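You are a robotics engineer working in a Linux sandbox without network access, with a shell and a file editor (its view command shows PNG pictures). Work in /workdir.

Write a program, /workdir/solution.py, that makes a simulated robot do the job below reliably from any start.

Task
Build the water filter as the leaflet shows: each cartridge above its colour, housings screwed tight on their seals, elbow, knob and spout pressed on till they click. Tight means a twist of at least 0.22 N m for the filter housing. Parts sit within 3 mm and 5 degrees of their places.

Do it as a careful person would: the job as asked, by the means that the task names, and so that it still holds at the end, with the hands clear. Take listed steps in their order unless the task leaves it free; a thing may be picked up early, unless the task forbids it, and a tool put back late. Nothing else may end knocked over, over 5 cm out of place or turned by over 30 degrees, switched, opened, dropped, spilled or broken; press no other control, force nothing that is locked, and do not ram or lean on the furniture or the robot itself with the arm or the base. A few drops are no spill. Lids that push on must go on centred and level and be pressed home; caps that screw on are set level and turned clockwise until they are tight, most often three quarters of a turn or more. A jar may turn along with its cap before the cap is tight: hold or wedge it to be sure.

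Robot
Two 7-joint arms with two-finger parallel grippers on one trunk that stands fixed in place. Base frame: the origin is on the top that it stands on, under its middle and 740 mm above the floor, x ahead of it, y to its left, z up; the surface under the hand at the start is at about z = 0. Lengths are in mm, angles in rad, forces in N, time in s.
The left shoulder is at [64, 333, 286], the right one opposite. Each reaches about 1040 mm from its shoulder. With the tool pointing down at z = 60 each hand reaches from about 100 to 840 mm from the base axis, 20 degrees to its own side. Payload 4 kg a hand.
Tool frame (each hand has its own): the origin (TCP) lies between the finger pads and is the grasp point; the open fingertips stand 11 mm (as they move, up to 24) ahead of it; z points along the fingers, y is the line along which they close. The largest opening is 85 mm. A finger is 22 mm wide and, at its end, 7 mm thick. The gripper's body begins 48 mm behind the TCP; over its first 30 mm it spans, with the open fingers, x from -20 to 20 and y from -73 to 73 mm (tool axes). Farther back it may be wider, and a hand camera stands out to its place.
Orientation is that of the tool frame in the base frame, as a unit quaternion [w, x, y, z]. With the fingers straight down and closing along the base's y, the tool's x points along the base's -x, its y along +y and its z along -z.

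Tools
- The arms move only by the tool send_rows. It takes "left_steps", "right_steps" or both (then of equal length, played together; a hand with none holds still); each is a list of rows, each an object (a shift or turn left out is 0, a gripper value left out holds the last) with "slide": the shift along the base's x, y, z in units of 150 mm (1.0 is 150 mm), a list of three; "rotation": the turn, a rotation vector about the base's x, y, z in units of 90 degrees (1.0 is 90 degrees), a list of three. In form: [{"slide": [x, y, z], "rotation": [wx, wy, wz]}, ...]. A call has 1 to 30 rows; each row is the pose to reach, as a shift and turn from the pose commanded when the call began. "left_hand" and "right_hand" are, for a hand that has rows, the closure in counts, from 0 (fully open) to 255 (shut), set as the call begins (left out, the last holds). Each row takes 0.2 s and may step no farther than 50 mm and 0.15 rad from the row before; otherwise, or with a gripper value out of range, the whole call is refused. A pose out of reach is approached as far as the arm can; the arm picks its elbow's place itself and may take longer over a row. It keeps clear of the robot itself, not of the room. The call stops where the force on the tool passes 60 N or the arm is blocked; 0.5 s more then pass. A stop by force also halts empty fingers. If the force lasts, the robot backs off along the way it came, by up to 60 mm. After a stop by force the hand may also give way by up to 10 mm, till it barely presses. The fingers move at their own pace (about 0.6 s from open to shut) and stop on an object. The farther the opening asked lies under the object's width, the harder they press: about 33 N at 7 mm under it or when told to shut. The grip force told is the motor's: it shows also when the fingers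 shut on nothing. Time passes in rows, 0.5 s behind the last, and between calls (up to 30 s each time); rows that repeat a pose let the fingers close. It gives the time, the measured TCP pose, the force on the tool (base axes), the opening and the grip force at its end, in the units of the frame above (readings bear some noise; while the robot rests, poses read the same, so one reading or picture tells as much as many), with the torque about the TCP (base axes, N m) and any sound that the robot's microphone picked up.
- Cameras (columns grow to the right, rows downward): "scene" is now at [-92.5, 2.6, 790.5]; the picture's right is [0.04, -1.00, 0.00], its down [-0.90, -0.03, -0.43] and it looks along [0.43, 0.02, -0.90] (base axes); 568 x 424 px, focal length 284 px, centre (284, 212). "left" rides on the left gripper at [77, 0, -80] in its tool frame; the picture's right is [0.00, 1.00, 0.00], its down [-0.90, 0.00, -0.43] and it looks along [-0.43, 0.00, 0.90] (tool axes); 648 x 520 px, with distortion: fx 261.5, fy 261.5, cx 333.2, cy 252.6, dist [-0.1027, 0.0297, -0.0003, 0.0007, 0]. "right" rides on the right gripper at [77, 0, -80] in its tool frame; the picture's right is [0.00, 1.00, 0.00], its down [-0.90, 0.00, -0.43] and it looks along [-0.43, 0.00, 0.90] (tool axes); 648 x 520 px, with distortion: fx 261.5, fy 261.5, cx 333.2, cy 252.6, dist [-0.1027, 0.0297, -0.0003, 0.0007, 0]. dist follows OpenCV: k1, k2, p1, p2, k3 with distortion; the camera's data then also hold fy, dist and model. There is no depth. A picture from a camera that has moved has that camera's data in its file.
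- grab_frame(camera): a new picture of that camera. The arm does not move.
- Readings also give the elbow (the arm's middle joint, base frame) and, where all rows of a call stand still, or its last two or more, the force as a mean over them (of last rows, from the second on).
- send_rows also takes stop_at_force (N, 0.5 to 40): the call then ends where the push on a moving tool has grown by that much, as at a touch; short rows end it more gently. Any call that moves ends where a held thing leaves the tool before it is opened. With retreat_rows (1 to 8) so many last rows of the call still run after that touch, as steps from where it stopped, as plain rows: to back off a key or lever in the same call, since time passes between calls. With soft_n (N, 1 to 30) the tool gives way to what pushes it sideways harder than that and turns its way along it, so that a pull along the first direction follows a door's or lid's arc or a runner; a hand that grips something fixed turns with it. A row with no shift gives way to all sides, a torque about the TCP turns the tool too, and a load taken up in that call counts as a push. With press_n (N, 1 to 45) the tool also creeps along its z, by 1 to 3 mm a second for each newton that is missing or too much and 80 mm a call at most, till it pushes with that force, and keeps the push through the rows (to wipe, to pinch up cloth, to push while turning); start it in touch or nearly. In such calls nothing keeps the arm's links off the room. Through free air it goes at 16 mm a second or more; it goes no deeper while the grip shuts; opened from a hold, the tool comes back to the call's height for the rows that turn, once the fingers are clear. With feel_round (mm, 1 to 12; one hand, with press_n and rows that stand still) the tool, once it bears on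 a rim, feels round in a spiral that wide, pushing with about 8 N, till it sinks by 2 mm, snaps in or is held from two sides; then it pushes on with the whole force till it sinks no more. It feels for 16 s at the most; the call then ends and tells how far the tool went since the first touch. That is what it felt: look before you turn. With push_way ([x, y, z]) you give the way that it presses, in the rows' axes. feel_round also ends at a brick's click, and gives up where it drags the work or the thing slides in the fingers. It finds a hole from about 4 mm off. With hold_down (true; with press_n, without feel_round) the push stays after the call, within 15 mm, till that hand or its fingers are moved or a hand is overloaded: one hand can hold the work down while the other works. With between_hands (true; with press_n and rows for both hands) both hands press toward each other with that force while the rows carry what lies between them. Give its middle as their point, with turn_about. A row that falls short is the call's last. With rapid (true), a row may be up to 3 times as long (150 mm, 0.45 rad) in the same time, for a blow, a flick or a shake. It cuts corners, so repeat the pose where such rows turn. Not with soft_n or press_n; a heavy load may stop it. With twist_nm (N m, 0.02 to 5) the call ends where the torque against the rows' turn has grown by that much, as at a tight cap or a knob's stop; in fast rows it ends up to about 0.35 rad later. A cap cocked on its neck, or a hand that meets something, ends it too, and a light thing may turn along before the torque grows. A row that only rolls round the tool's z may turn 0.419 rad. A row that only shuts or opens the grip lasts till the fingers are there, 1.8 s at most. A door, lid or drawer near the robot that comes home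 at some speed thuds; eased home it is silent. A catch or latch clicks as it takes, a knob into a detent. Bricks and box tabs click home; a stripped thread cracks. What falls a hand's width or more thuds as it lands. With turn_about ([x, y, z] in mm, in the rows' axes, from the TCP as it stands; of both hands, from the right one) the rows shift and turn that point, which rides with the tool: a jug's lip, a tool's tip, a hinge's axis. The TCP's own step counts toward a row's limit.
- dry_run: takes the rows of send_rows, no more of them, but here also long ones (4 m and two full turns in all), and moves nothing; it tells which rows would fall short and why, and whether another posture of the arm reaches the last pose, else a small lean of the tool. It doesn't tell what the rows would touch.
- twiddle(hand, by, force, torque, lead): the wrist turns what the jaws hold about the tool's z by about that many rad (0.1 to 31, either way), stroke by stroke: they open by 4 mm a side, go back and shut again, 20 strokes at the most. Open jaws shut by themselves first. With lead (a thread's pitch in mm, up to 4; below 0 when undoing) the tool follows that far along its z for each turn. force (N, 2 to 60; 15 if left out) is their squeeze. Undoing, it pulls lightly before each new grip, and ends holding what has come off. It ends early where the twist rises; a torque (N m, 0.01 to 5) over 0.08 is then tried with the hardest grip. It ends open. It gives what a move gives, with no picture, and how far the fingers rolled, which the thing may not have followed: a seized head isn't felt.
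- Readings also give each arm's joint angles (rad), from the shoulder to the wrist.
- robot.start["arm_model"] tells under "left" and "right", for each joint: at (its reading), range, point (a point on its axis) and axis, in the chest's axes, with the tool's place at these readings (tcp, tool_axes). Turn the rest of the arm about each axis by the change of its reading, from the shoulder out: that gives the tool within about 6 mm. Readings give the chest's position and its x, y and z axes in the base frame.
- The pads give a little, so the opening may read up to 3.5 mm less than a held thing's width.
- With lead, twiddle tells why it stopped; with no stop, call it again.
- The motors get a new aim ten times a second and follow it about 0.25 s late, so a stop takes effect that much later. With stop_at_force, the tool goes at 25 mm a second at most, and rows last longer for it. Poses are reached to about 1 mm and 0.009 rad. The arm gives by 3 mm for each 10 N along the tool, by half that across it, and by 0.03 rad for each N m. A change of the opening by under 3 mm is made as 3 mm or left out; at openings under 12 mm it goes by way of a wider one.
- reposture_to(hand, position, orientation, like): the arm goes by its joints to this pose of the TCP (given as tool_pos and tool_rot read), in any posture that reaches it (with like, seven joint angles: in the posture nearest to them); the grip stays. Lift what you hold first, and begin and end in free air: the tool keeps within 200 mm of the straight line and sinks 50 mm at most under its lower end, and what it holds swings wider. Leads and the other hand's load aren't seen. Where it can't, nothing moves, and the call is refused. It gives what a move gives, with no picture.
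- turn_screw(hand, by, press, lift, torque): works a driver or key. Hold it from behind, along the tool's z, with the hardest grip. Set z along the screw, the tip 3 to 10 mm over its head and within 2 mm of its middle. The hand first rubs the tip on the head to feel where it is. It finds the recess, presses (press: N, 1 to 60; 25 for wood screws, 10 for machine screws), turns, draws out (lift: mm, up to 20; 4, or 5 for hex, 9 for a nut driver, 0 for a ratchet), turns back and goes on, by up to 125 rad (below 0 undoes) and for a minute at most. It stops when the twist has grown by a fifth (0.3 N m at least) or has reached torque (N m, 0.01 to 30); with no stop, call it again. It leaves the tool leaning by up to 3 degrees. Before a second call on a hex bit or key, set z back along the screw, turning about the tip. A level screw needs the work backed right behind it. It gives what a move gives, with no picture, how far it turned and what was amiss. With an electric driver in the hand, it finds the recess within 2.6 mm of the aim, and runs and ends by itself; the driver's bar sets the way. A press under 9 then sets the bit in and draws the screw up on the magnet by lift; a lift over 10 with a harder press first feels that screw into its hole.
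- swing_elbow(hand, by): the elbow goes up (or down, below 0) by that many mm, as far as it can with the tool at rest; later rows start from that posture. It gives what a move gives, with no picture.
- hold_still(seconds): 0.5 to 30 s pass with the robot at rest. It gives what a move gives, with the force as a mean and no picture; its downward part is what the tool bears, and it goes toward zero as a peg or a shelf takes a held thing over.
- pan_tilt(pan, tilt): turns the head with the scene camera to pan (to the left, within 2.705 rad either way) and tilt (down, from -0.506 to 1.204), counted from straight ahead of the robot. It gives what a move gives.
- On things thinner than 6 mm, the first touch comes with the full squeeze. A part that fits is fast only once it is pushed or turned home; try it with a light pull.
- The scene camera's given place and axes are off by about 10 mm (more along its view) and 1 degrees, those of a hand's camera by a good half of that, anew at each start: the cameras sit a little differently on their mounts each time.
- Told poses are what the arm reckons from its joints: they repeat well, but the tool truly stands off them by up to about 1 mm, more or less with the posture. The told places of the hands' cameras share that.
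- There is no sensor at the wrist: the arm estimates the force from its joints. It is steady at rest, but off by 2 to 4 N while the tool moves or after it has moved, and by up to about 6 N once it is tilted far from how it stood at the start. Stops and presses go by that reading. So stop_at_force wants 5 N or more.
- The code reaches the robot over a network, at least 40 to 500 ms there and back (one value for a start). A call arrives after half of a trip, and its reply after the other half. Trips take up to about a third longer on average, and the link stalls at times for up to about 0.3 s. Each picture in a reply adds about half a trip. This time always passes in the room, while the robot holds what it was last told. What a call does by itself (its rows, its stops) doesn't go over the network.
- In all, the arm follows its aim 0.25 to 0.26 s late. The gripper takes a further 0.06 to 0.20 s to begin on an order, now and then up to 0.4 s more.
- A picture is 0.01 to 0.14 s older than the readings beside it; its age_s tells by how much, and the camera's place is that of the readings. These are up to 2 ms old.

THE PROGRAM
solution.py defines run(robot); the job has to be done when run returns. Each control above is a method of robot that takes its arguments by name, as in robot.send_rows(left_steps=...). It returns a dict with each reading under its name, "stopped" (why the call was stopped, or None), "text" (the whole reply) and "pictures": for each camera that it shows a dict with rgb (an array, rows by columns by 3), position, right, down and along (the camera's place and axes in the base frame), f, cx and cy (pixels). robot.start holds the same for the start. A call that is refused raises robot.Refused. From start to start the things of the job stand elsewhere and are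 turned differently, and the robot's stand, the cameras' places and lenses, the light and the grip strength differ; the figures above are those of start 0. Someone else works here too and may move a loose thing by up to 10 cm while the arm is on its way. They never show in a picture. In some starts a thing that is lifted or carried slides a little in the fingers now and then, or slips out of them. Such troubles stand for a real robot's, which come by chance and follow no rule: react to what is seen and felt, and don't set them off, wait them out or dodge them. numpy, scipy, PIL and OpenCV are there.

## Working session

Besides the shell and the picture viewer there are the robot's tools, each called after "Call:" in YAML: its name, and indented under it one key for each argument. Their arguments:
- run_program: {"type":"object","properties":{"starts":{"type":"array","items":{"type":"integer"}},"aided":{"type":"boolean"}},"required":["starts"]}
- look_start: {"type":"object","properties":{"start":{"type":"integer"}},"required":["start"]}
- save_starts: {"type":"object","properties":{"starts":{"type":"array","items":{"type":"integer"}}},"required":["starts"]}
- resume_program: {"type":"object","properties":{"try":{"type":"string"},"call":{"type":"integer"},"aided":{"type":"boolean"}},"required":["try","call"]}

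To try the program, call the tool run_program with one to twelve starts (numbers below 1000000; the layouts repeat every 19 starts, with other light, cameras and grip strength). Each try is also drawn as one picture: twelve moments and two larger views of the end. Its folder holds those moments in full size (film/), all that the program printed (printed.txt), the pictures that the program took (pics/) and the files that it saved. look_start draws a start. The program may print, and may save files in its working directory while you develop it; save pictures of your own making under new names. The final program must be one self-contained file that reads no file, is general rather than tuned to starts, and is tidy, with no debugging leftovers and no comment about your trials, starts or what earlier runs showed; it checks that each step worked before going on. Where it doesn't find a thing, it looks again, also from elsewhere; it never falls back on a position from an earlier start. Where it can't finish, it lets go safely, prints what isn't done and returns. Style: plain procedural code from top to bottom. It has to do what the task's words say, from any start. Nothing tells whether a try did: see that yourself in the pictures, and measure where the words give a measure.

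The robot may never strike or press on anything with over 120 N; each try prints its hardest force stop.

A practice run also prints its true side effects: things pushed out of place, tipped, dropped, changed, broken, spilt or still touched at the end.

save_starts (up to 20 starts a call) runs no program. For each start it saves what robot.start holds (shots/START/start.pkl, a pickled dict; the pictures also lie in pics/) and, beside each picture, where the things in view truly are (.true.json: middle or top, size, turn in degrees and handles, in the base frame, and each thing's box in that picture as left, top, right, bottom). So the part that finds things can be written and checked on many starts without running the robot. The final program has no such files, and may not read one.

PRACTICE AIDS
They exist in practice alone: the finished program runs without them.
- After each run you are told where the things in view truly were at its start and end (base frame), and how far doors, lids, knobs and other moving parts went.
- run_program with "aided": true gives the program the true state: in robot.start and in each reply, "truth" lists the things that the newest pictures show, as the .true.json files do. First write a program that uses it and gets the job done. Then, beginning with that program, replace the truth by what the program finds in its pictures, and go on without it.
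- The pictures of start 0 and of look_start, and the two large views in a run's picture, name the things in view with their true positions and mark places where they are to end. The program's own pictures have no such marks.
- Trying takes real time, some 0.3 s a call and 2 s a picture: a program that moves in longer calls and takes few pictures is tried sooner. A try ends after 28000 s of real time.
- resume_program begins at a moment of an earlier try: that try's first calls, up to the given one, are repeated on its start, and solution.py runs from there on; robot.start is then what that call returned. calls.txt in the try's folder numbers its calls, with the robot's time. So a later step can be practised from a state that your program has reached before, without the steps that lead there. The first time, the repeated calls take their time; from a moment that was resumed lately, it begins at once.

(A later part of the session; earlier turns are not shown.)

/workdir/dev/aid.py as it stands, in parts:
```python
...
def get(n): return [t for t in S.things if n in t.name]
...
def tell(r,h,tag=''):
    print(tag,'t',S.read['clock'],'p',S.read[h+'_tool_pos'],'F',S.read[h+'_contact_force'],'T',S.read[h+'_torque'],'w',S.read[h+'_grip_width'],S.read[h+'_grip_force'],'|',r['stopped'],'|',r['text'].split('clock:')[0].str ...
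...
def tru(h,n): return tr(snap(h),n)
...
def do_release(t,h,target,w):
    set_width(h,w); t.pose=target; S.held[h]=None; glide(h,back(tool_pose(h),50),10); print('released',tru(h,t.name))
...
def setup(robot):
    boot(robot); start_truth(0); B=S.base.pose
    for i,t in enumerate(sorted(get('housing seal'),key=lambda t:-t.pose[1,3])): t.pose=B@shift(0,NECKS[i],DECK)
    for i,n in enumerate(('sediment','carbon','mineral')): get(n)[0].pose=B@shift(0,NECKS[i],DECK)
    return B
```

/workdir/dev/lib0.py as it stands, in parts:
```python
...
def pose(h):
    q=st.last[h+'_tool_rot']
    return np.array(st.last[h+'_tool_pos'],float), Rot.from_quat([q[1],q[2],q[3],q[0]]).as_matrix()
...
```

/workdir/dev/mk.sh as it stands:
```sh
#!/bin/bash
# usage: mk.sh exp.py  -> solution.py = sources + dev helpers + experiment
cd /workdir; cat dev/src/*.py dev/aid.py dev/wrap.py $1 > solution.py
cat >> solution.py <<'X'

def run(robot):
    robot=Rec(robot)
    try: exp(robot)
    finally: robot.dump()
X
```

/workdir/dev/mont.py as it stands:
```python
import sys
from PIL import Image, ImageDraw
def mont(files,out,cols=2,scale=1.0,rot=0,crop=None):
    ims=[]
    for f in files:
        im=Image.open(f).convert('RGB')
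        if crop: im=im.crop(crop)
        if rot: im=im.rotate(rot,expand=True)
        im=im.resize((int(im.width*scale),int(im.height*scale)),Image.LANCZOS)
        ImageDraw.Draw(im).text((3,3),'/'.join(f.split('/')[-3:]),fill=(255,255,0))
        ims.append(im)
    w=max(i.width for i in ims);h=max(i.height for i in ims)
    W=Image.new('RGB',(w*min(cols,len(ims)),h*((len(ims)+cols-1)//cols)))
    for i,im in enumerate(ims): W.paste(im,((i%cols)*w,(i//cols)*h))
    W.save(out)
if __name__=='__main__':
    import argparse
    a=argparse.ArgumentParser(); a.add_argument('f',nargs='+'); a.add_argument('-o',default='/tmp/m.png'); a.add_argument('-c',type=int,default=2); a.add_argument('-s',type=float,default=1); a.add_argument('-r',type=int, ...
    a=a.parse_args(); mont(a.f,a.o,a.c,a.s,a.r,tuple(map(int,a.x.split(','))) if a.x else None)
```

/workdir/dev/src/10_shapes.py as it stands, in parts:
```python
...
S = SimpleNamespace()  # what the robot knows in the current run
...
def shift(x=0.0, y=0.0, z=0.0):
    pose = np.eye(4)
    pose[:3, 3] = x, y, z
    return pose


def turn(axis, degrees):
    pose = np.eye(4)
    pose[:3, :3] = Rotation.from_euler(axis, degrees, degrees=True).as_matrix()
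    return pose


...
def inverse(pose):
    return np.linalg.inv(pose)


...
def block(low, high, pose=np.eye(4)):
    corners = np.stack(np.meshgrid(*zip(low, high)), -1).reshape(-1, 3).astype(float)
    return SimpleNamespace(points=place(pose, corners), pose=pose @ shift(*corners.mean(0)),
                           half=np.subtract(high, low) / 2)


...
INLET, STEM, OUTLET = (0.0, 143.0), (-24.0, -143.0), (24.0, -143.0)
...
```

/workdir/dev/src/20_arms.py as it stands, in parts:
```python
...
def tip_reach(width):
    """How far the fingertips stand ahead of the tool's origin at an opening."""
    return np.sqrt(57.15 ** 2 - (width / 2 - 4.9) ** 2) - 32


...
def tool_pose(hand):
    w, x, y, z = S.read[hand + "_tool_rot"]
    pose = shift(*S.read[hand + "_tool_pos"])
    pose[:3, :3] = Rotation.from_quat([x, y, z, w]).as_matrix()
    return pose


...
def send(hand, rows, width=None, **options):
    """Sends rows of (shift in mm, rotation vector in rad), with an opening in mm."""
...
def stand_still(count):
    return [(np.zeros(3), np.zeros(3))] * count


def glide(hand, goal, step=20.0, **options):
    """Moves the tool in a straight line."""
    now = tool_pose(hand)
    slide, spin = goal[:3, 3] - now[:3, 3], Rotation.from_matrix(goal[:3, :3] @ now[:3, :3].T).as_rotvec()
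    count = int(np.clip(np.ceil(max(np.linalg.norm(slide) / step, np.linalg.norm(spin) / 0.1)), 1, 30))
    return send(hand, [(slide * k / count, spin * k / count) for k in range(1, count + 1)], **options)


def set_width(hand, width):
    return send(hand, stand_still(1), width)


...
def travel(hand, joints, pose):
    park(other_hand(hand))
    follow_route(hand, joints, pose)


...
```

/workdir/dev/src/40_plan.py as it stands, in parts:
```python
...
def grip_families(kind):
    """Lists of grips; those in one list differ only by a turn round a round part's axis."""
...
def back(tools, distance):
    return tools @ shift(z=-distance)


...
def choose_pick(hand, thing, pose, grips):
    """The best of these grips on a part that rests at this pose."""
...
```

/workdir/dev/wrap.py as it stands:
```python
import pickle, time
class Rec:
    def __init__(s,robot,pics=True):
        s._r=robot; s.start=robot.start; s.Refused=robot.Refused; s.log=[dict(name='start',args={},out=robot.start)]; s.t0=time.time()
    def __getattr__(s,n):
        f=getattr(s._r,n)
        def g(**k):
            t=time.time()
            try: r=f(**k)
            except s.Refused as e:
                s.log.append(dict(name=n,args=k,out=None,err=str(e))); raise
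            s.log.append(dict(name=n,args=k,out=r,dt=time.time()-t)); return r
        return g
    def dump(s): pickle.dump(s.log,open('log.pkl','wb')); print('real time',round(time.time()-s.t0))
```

View /tmp/a.png

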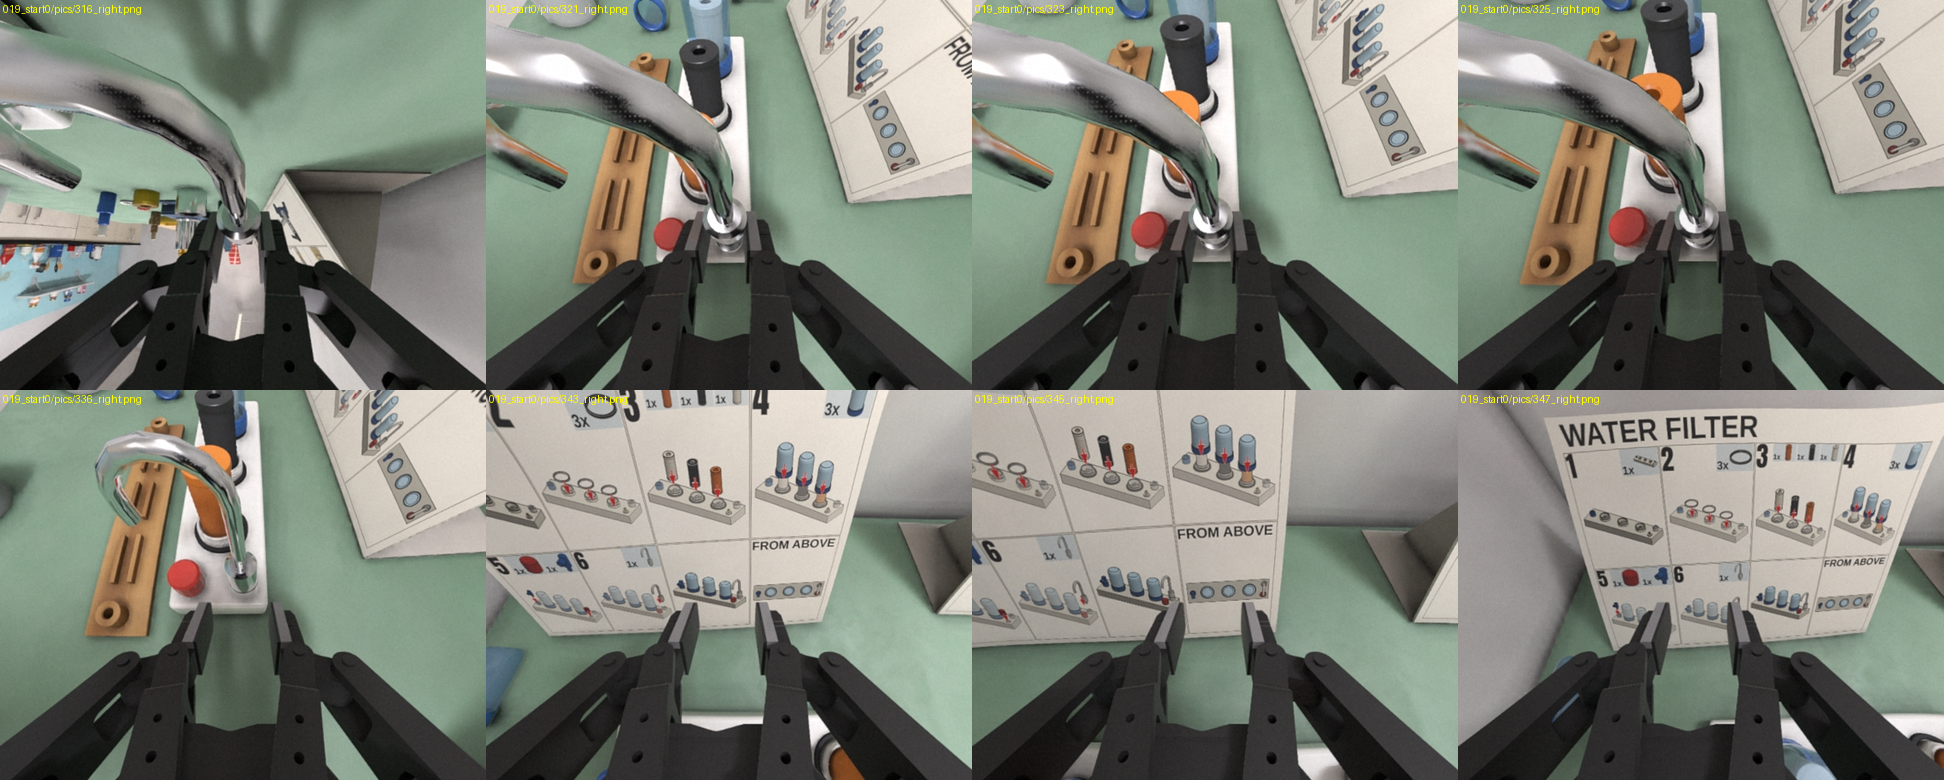

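```bash
cd /workdir; cat > dev/e5.py <<'E'
def exp(robot):
    B=setup(robot); h='right'; t=get('spout')[0]
    P=B@shift(*OUTLET,37)@turn('z',180)
    tool=P@shift(z=43+8)@turn('z',270)@turn('y',180-60)@shift(7,0,6.5-tip_reach(8.6))
    print(tool,tool_pose(h))
    if tool[:3,0]@tool_pose(h)[:3,0]<0: tool=tool@turn('z',180)
    set_width(h,24); glide(h,back(shift(z=3)@tool,40)); glide(h,shift(z=3)@tool,10); print(tru(h,t.name))
    tell(set_width(h,13),h,'near'); print(tru(h,t.name))
    for f in (10,20,26,32,38,44):
        r=send(h,stand_still(8),press_n=f,push_way=[0,0,-1]); tell(r,h,'press'); print(tru(h,t.name))
        if r.get('heard'): break
    glide(h,shift(z=6)@tool_pose(h)); do_release(t,h,P,24)
E
bash dev/mk.sh dev/e5.py; tail -16 runs/019_start0/calls.txt
```

```text
276 643.8 s grab_frame
277 646.5 s send_rows
278 646.9 s grab_frame
279 648.8 s send_rows
280 650.9 s send_rows
281 651.3 s grab_frame
282 653.5 s reposture_to
283 655.4 s reposture_to
284 657.4 s reposture_to
285 661.5 s reposture_to
286 665.7 s reposture_to
287 666.1 s grab_frame
288 669.2 s reposture_to
289 669.6 s grab_frame
290 673.0 s reposture_to
291 673.3 s grab_frame
```

Call:
resume_program:
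  try: "019_start0"
  call: 281
  aided: true

```text
start 0: the program ran to its end; ended at 671 s after 14 calls; force stops 0; side effects: none; picture: runs/020_start0/film.png
truly, at the start (base frame, mm): housing seal middle [253.0, 78.0, 19.0], turned -89.0 degrees; sediment cartridge middle [411.0, -310.0, 40.0], turned 155.0 degrees; housing seal middle [254.0, -7.0, 19.0], turned -89.0 degrees; carbon cartridge middle [97.0, 16.0, 40.0], turned 74.0 degrees; housing seal middle [255.0, -92.0, 19.0], turned -89.0 degrees; mineral cartridge middle [263.0, -244.0, 40.0], turned -15.0 degrees; filter housing middle [437.0, 371.0, 26.0], turned -2.0 degrees; filter housing middle [345.0, 261.0, 26.0], turned 100.0 degrees; filter housing middle [239.0, 303.0, 26.0], turned 94.0 degrees; inlet elbow middle [169.0, -48.0, 8.0], turned 158.0 degrees; valve knob middle [473.0, -189.0, 12.0], turned 31.0 degrees; swivel spout middle [452.0, -253.0, 9.0], turned -77.0 degrees; filter base middle [365.0, 10.0, 25.0], turned -90.0 degrees; seal board middle [254.0, -7.0, 12.0], turned -89.0 degrees; filter leaflet middle [610.0, 123.0, 133.0], turned -87.0 degrees; tap cover middle [400.0, -385.0, 19.0], turned -90.0 degrees
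truly, at the end (base frame, mm): housing seal middle [365.0, 96.0, 36.0], turned -92.0 degrees; sediment cartridge middle [366.0, 95.0, 74.0], turned -160.0 degrees; housing seal middle [365.0, 9.0, 37.0], turned -91.0 degrees; carbon cartridge middle [365.0, 11.0, 74.0], turned 134.0 degrees; housing seal middle [366.0, -74.0, 37.0], turned -90.0 degrees; mineral cartridge middle [365.0, -74.0, 74.0], turned 15.0 degrees; filter housing middle [437.0, 371.0, 26.0], turned -2.0 degrees; filter housing middle [365.0, 95.0, 85.0], turned -41.0 degrees; filter housing middle [239.0, 303.0, 26.0], turned 94.0 degrees; inlet elbow middle [357.0, 154.0, 57.0], turned -95.0 degrees; valve knob middle [341.0, -133.0, 50.0], turned -60.0 degrees; swivel spout middle [367.0, -132.0, 101.0], turned -97.0 degrees; tap cover middle [400.0, -385.0, 19.0], turned -90.0 degrees; filter base middle [365.0, 10.0, 25.0], turned -90.0 degrees; knurled clamp ring middle [320.0, -390.0, 12.0], turned -90.0 degrees; seal board middle [254.0, -8.0, 12.0], turned -89.0 degrees
[[  -0.     -1.      0.    389.  ]
 [  -0.5     0.      0.87 -152.65]
 [  -0.87    0.     -0.5    91.26]
 [   0.      0.      0.      1.  ]] [[   0.      1.      0.    387.6 ]
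 [   0.7    -0.01    0.71 -186.1 ]
 [   0.71    0.     -0.7    94.  ]
 [   0.      0.      0.      1.  ]]
[([365.0, -130.0, 102.0], -97.0, 2, [35.0, 168.0])]
near t 658.1 p [388.3, -152.7, 93.6] F [-1.4, 1.6, -0.6] T [-0.02, 0.0, 0.12] w 22.0 27.0 | None |  []
[([366.0, -131.0, 102.0], -97.0, 2, [37.0, 168.0])]
press t 661.2 p [388.1, -152.7, 92.9] F [-0.5, -1.1, 11.5] T [0.23, 0.02, 0.16] w 22.0 26.5 | None |  []
[([366.0, -131.0, 102.0], -97.0, 1, [36.0, 168.0])]
press t 664.3 p [388.5, -153.7, 91.5] F [-0.4, -4.6, 19.1] T [0.36, 0.04, 0.15] w 22.0 26.0 | None |  [('heard', 'snap')]
[([367.0, -132.0, 101.0], -97.0, 0, [36.0, 166.0])]
released [([367.0, -132.0, 101.0], -97.0, 0, [36.0, 166.0])]
real time 16
```

```bash
cd /workdir; python3 dev/mont.py $(ls runs/020_start0/pics/*right.png | tail -6 ) -c 3 -s 0.75 -o /tmp/a.png; python3 dev/mont.py runs/019_start0/pics/345_right.png -c 1 -s 6 -x 150,215,420,305 -o /tmp/b.png
```

```text
(no output)
```

View /tmp/b.png

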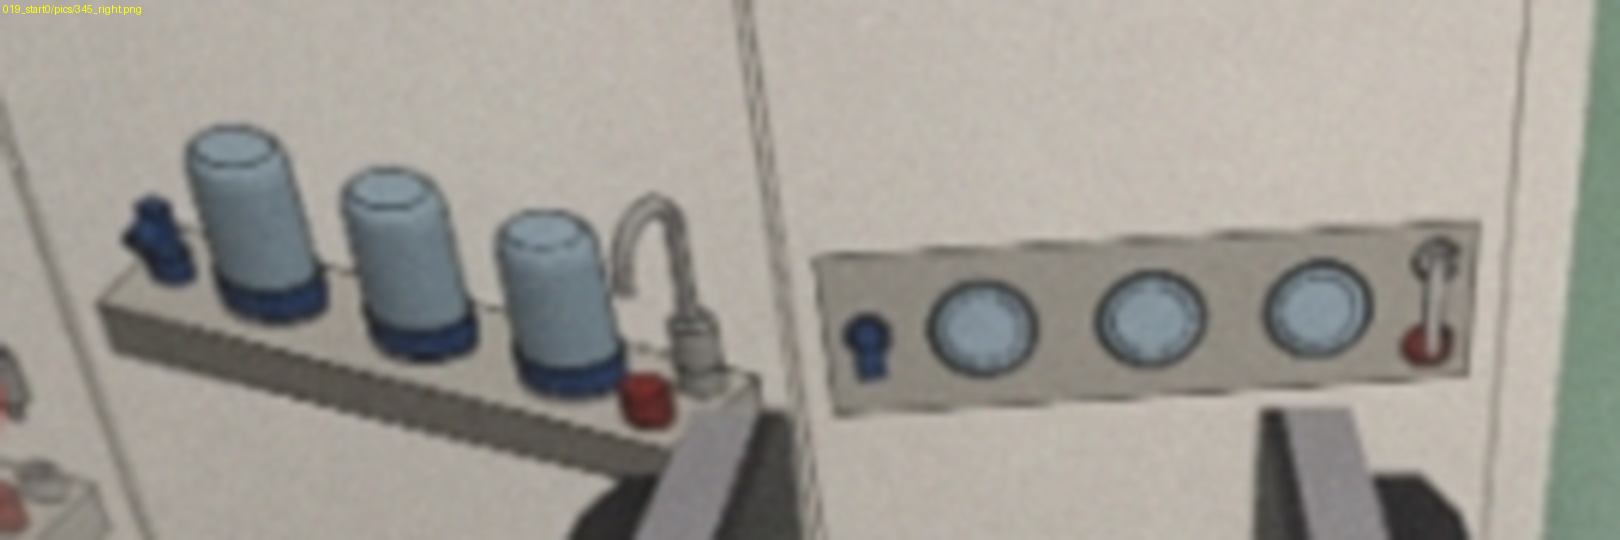

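```bash
cd /workdir
cat > dev/e5.py <<'E'
def exp(robot):
    B=setup(robot); h='right'; t=get('spout')[0]
    sorted(get('filter housing'),key=lambda t:t.pose[1,3])[0].pose=B@shift(0,85,39)
    get('knob')[0].pose=B@shift(*STEM,38); get('elbow')[0].pose=B@shift(*INLET,36)@turn('z',180)
    S.furniture.append(block((0,-270,0),(100,270,400),shift(490,-520)@turn('y',25)))
    P=B@shift(*OUTLET,36)@turn('z',180); t.pose=P
    def test(P,t,w,d):
        set_width(h,0); print(tru(h,t.name)); T=tool_pose(h)
        for a in (4,8,12):
            tell(glide(h,P@turn('z',a*d)@inverse(P)@T),h,'turn'); print(tru(h,t.name))
        glide(h,T); print(tru(h,t.name))
        tell(glide(h,shift(z=4)@T,1),h,'pull'); print(tru(h,t.name)); glide(h,T)
        do_release(t,h,P,w)
    tool=P@shift(z=30)@turn('z',270)@turn('y',180-60)@shift(0,0,6.5-tip_reach(22))
    if tool[:3,0]@tool_pose(h)[:3,0]<0: tool=tool@turn('z',180)
    set_width(h,36); glide(h,back(tool,40)); glide(h,tool,10); test(P,t,36,1)
    t=get('elbow')[0]; p=choose_pick(h,t,t.pose,grip_families('elbow')[0]) or choose_pick(h,t,t.pose,grip_families('elbow')[1])
    set_width(h,p.opening); travel(h,p.joints,back(p.tool,50)); glide(h,p.tool,10); test(t.pose,t,48,1)
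E
bash dev/mk.sh dev/e5.py; tail -1 runs/020_start0/calls.txt
```

```text
295 670.4 s grab_frame
```

Call:
resume_program:
  try: "020_start0"
  call: 295
  aided: true

```text
start 0: the program ran to its end; ended at 726 s after 43 calls; force stops 0; side effects: none; picture: runs/021_start0/film.png
truly, at the start (base frame, mm): housing seal middle [253.0, 78.0, 19.0], turned -89.0 degrees; sediment cartridge middle [411.0, -310.0, 40.0], turned 155.0 degrees; housing seal middle [254.0, -7.0, 19.0], turned -89.0 degrees; carbon cartridge middle [97.0, 16.0, 40.0], turned 74.0 degrees; housing seal middle [255.0, -92.0, 19.0], turned -89.0 degrees; mineral cartridge middle [263.0, -244.0, 40.0], turned -15.0 degrees; filter housing middle [437.0, 371.0, 26.0], turned -2.0 degrees; filter housing middle [345.0, 261.0, 26.0], turned 100.0 degrees; filter housing middle [239.0, 303.0, 26.0], turned 94.0 degrees; inlet elbow middle [169.0, -48.0, 8.0], turned 158.0 degrees; valve knob middle [473.0, -189.0, 12.0], turned 31.0 degrees; swivel spout middle [452.0, -253.0, 9.0], turned -77.0 degrees; filter base middle [365.0, 10.0, 25.0], turned -90.0 degrees; seal board middle [254.0, -7.0, 12.0], turned -89.0 degrees; filter leaflet middle [610.0, 123.0, 133.0], turned -87.0 degrees; tap cover middle [400.0, -385.0, 19.0], turned -90.0 degrees
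truly, at the end (base frame, mm): housing seal middle [365.0, 96.0, 36.0], turned -92.0 degrees; sediment cartridge middle [366.0, 95.0, 74.0], turned -160.0 degrees; housing seal middle [365.0, 9.0, 37.0], turned -91.0 degrees; carbon cartridge middle [365.0, 11.0, 74.0], turned 134.0 degrees; housing seal middle [366.0, -74.0, 37.0], turned -90.0 degrees; mineral cartridge middle [365.0, -74.0, 74.0], turned 15.0 degrees; filter housing middle [437.0, 371.0, 26.0], turned -2.0 degrees; filter housing middle [365.0, 95.0, 85.0], turned -41.0 degrees; filter housing middle [239.0, 303.0, 26.0], turned 94.0 degrees; inlet elbow middle [357.0, 154.0, 58.0], turned -94.0 degrees; valve knob middle [341.0, -133.0, 50.0], turned -60.0 degrees; swivel spout middle [365.0, -130.0, 102.0], turned -99.0 degrees; filter base middle [365.0, 10.0, 25.0], turned -90.0 degrees; seal board middle [254.0, -8.0, 12.0], turned -89.0 degrees; filter leaflet middle [610.0, 123.0, 133.0], turned -87.0 degrees
[([367.0, -132.0, 101.0], -97.0, 0, [36.0, 166.0])]
turn t 677.6 p [390.3, -149.6, 75.7] F [-1.4, 0.1, 0.1] T [-0.06, 0.1, 0.2] w 22.8 32.5 | None |  [('heard', 'pop')]
[([367.0, -134.0, 101.0], -93.0, 0, [36.0, 166.0])]
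turn t 679.3 p [391.1, -149.5, 75.9] F [-1.0, 3.1, -0.8] T [-0.13, -0.01, 0.1] w 22.8 32.8 | None |  []
[([367.0, -135.0, 101.0], -88.0, 0, [36.0, 166.0])]
turn t 680.9 p [392.1, -148.6, 75.9] F [-0.9, -0.1, -1.6] T [0.01, -0.09, 0.17] w 22.8 32.4 | None |  []
[([367.0, -136.0, 101.0], -85.0, 0, [36.0, 166.0])]
[([366.0, -132.0, 101.0], -97.0, 0, [36.0, 167.0])]
pull t 685.7 p [388.5, -148.9, 80.5] F [-0.6, 1.1, -2.4] T [0.12, -0.04, -0.09] w 22.8 32.6 | None |  []
[([367.0, -131.0, 106.0], -97.0, 0, [41.0, 171.0])]
released [([366.0, -131.0, 102.0], -98.0, 1, [36.0, 168.0])]
[([357.0, 154.0, 57.0], -94.0, 0, [36.0, 78.0])]
turn t 712.6 p [356.5, 152.7, 80.7] F [0.0, -1.9, 0.5] T [0.23, -0.13, 0.08] w 35.2 32.6 | None |  []
[([357.0, 154.0, 57.0], -90.0, 0, [36.0, 78.0])]
turn t 714.2 p [356.4, 151.6, 80.9] F [3.5, 0.3, -0.5] T [0.17, 0.14, 0.08] w 35.2 32.1 | None |  []
[([356.0, 153.0, 57.0], -86.0, 0, [36.0, 78.0])]
turn t 715.8 p [356.5, 151.5, 80.8] F [2.9, -1.2, 1.7] T [0.08, 0.13, 0.11] w 35.2 32.8 | None |  []
[([357.0, 152.0, 57.0], -82.0, 0, [36.0, 78.0])]
[([356.0, 154.0, 57.0], -94.0, 0, [36.0, 78.0])]
pull t 720.3 p [356.1, 152.8, 83.4] F [3.5, 1.6, -0.9] T [-0.13, 0.12, -0.12] w 35.2 33.4 | None |  []
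[([356.0, 154.0, 60.0], -95.0, 0, [39.0, 81.0])]
released [([357.0, 154.0, 58.0], -94.0, 0, [37.0, 79.0])]
real time 43
```

```bash
cd /workdir; ls; ls dev dev/src; wc -l dev/src/*.py dev/*.py
```

```text
dev
pics
runs
shots
solution.py
start0
dev:
aid.py
ba1.py
e1.py
e2.py
e3.py
e4.py
e5.py
fing.pkl
fing.py
k0.py
lib0.py
mk.sh
mont.py
src
t1.py
v0.py
wrap.py

dev/src:
10_shapes.py
20_arms.py
40_plan.py
  147 dev/src/10_shapes.py
  400 dev/src/20_arms.py
  183 dev/src/40_plan.py
   73 dev/aid.py
   67 dev/ba1.py
   31 dev/e1.py
   23 dev/e2.py
   13 dev/e3.py
   18 dev/e4.py
   18 dev/e5.py
   70 dev/fing.py
   15 dev/k0.py
   54 dev/lib0.py
   19 dev/mont.py
   10 dev/t1.py
   58 dev/v0.py
   14 dev/wrap.py
 1213 total
```

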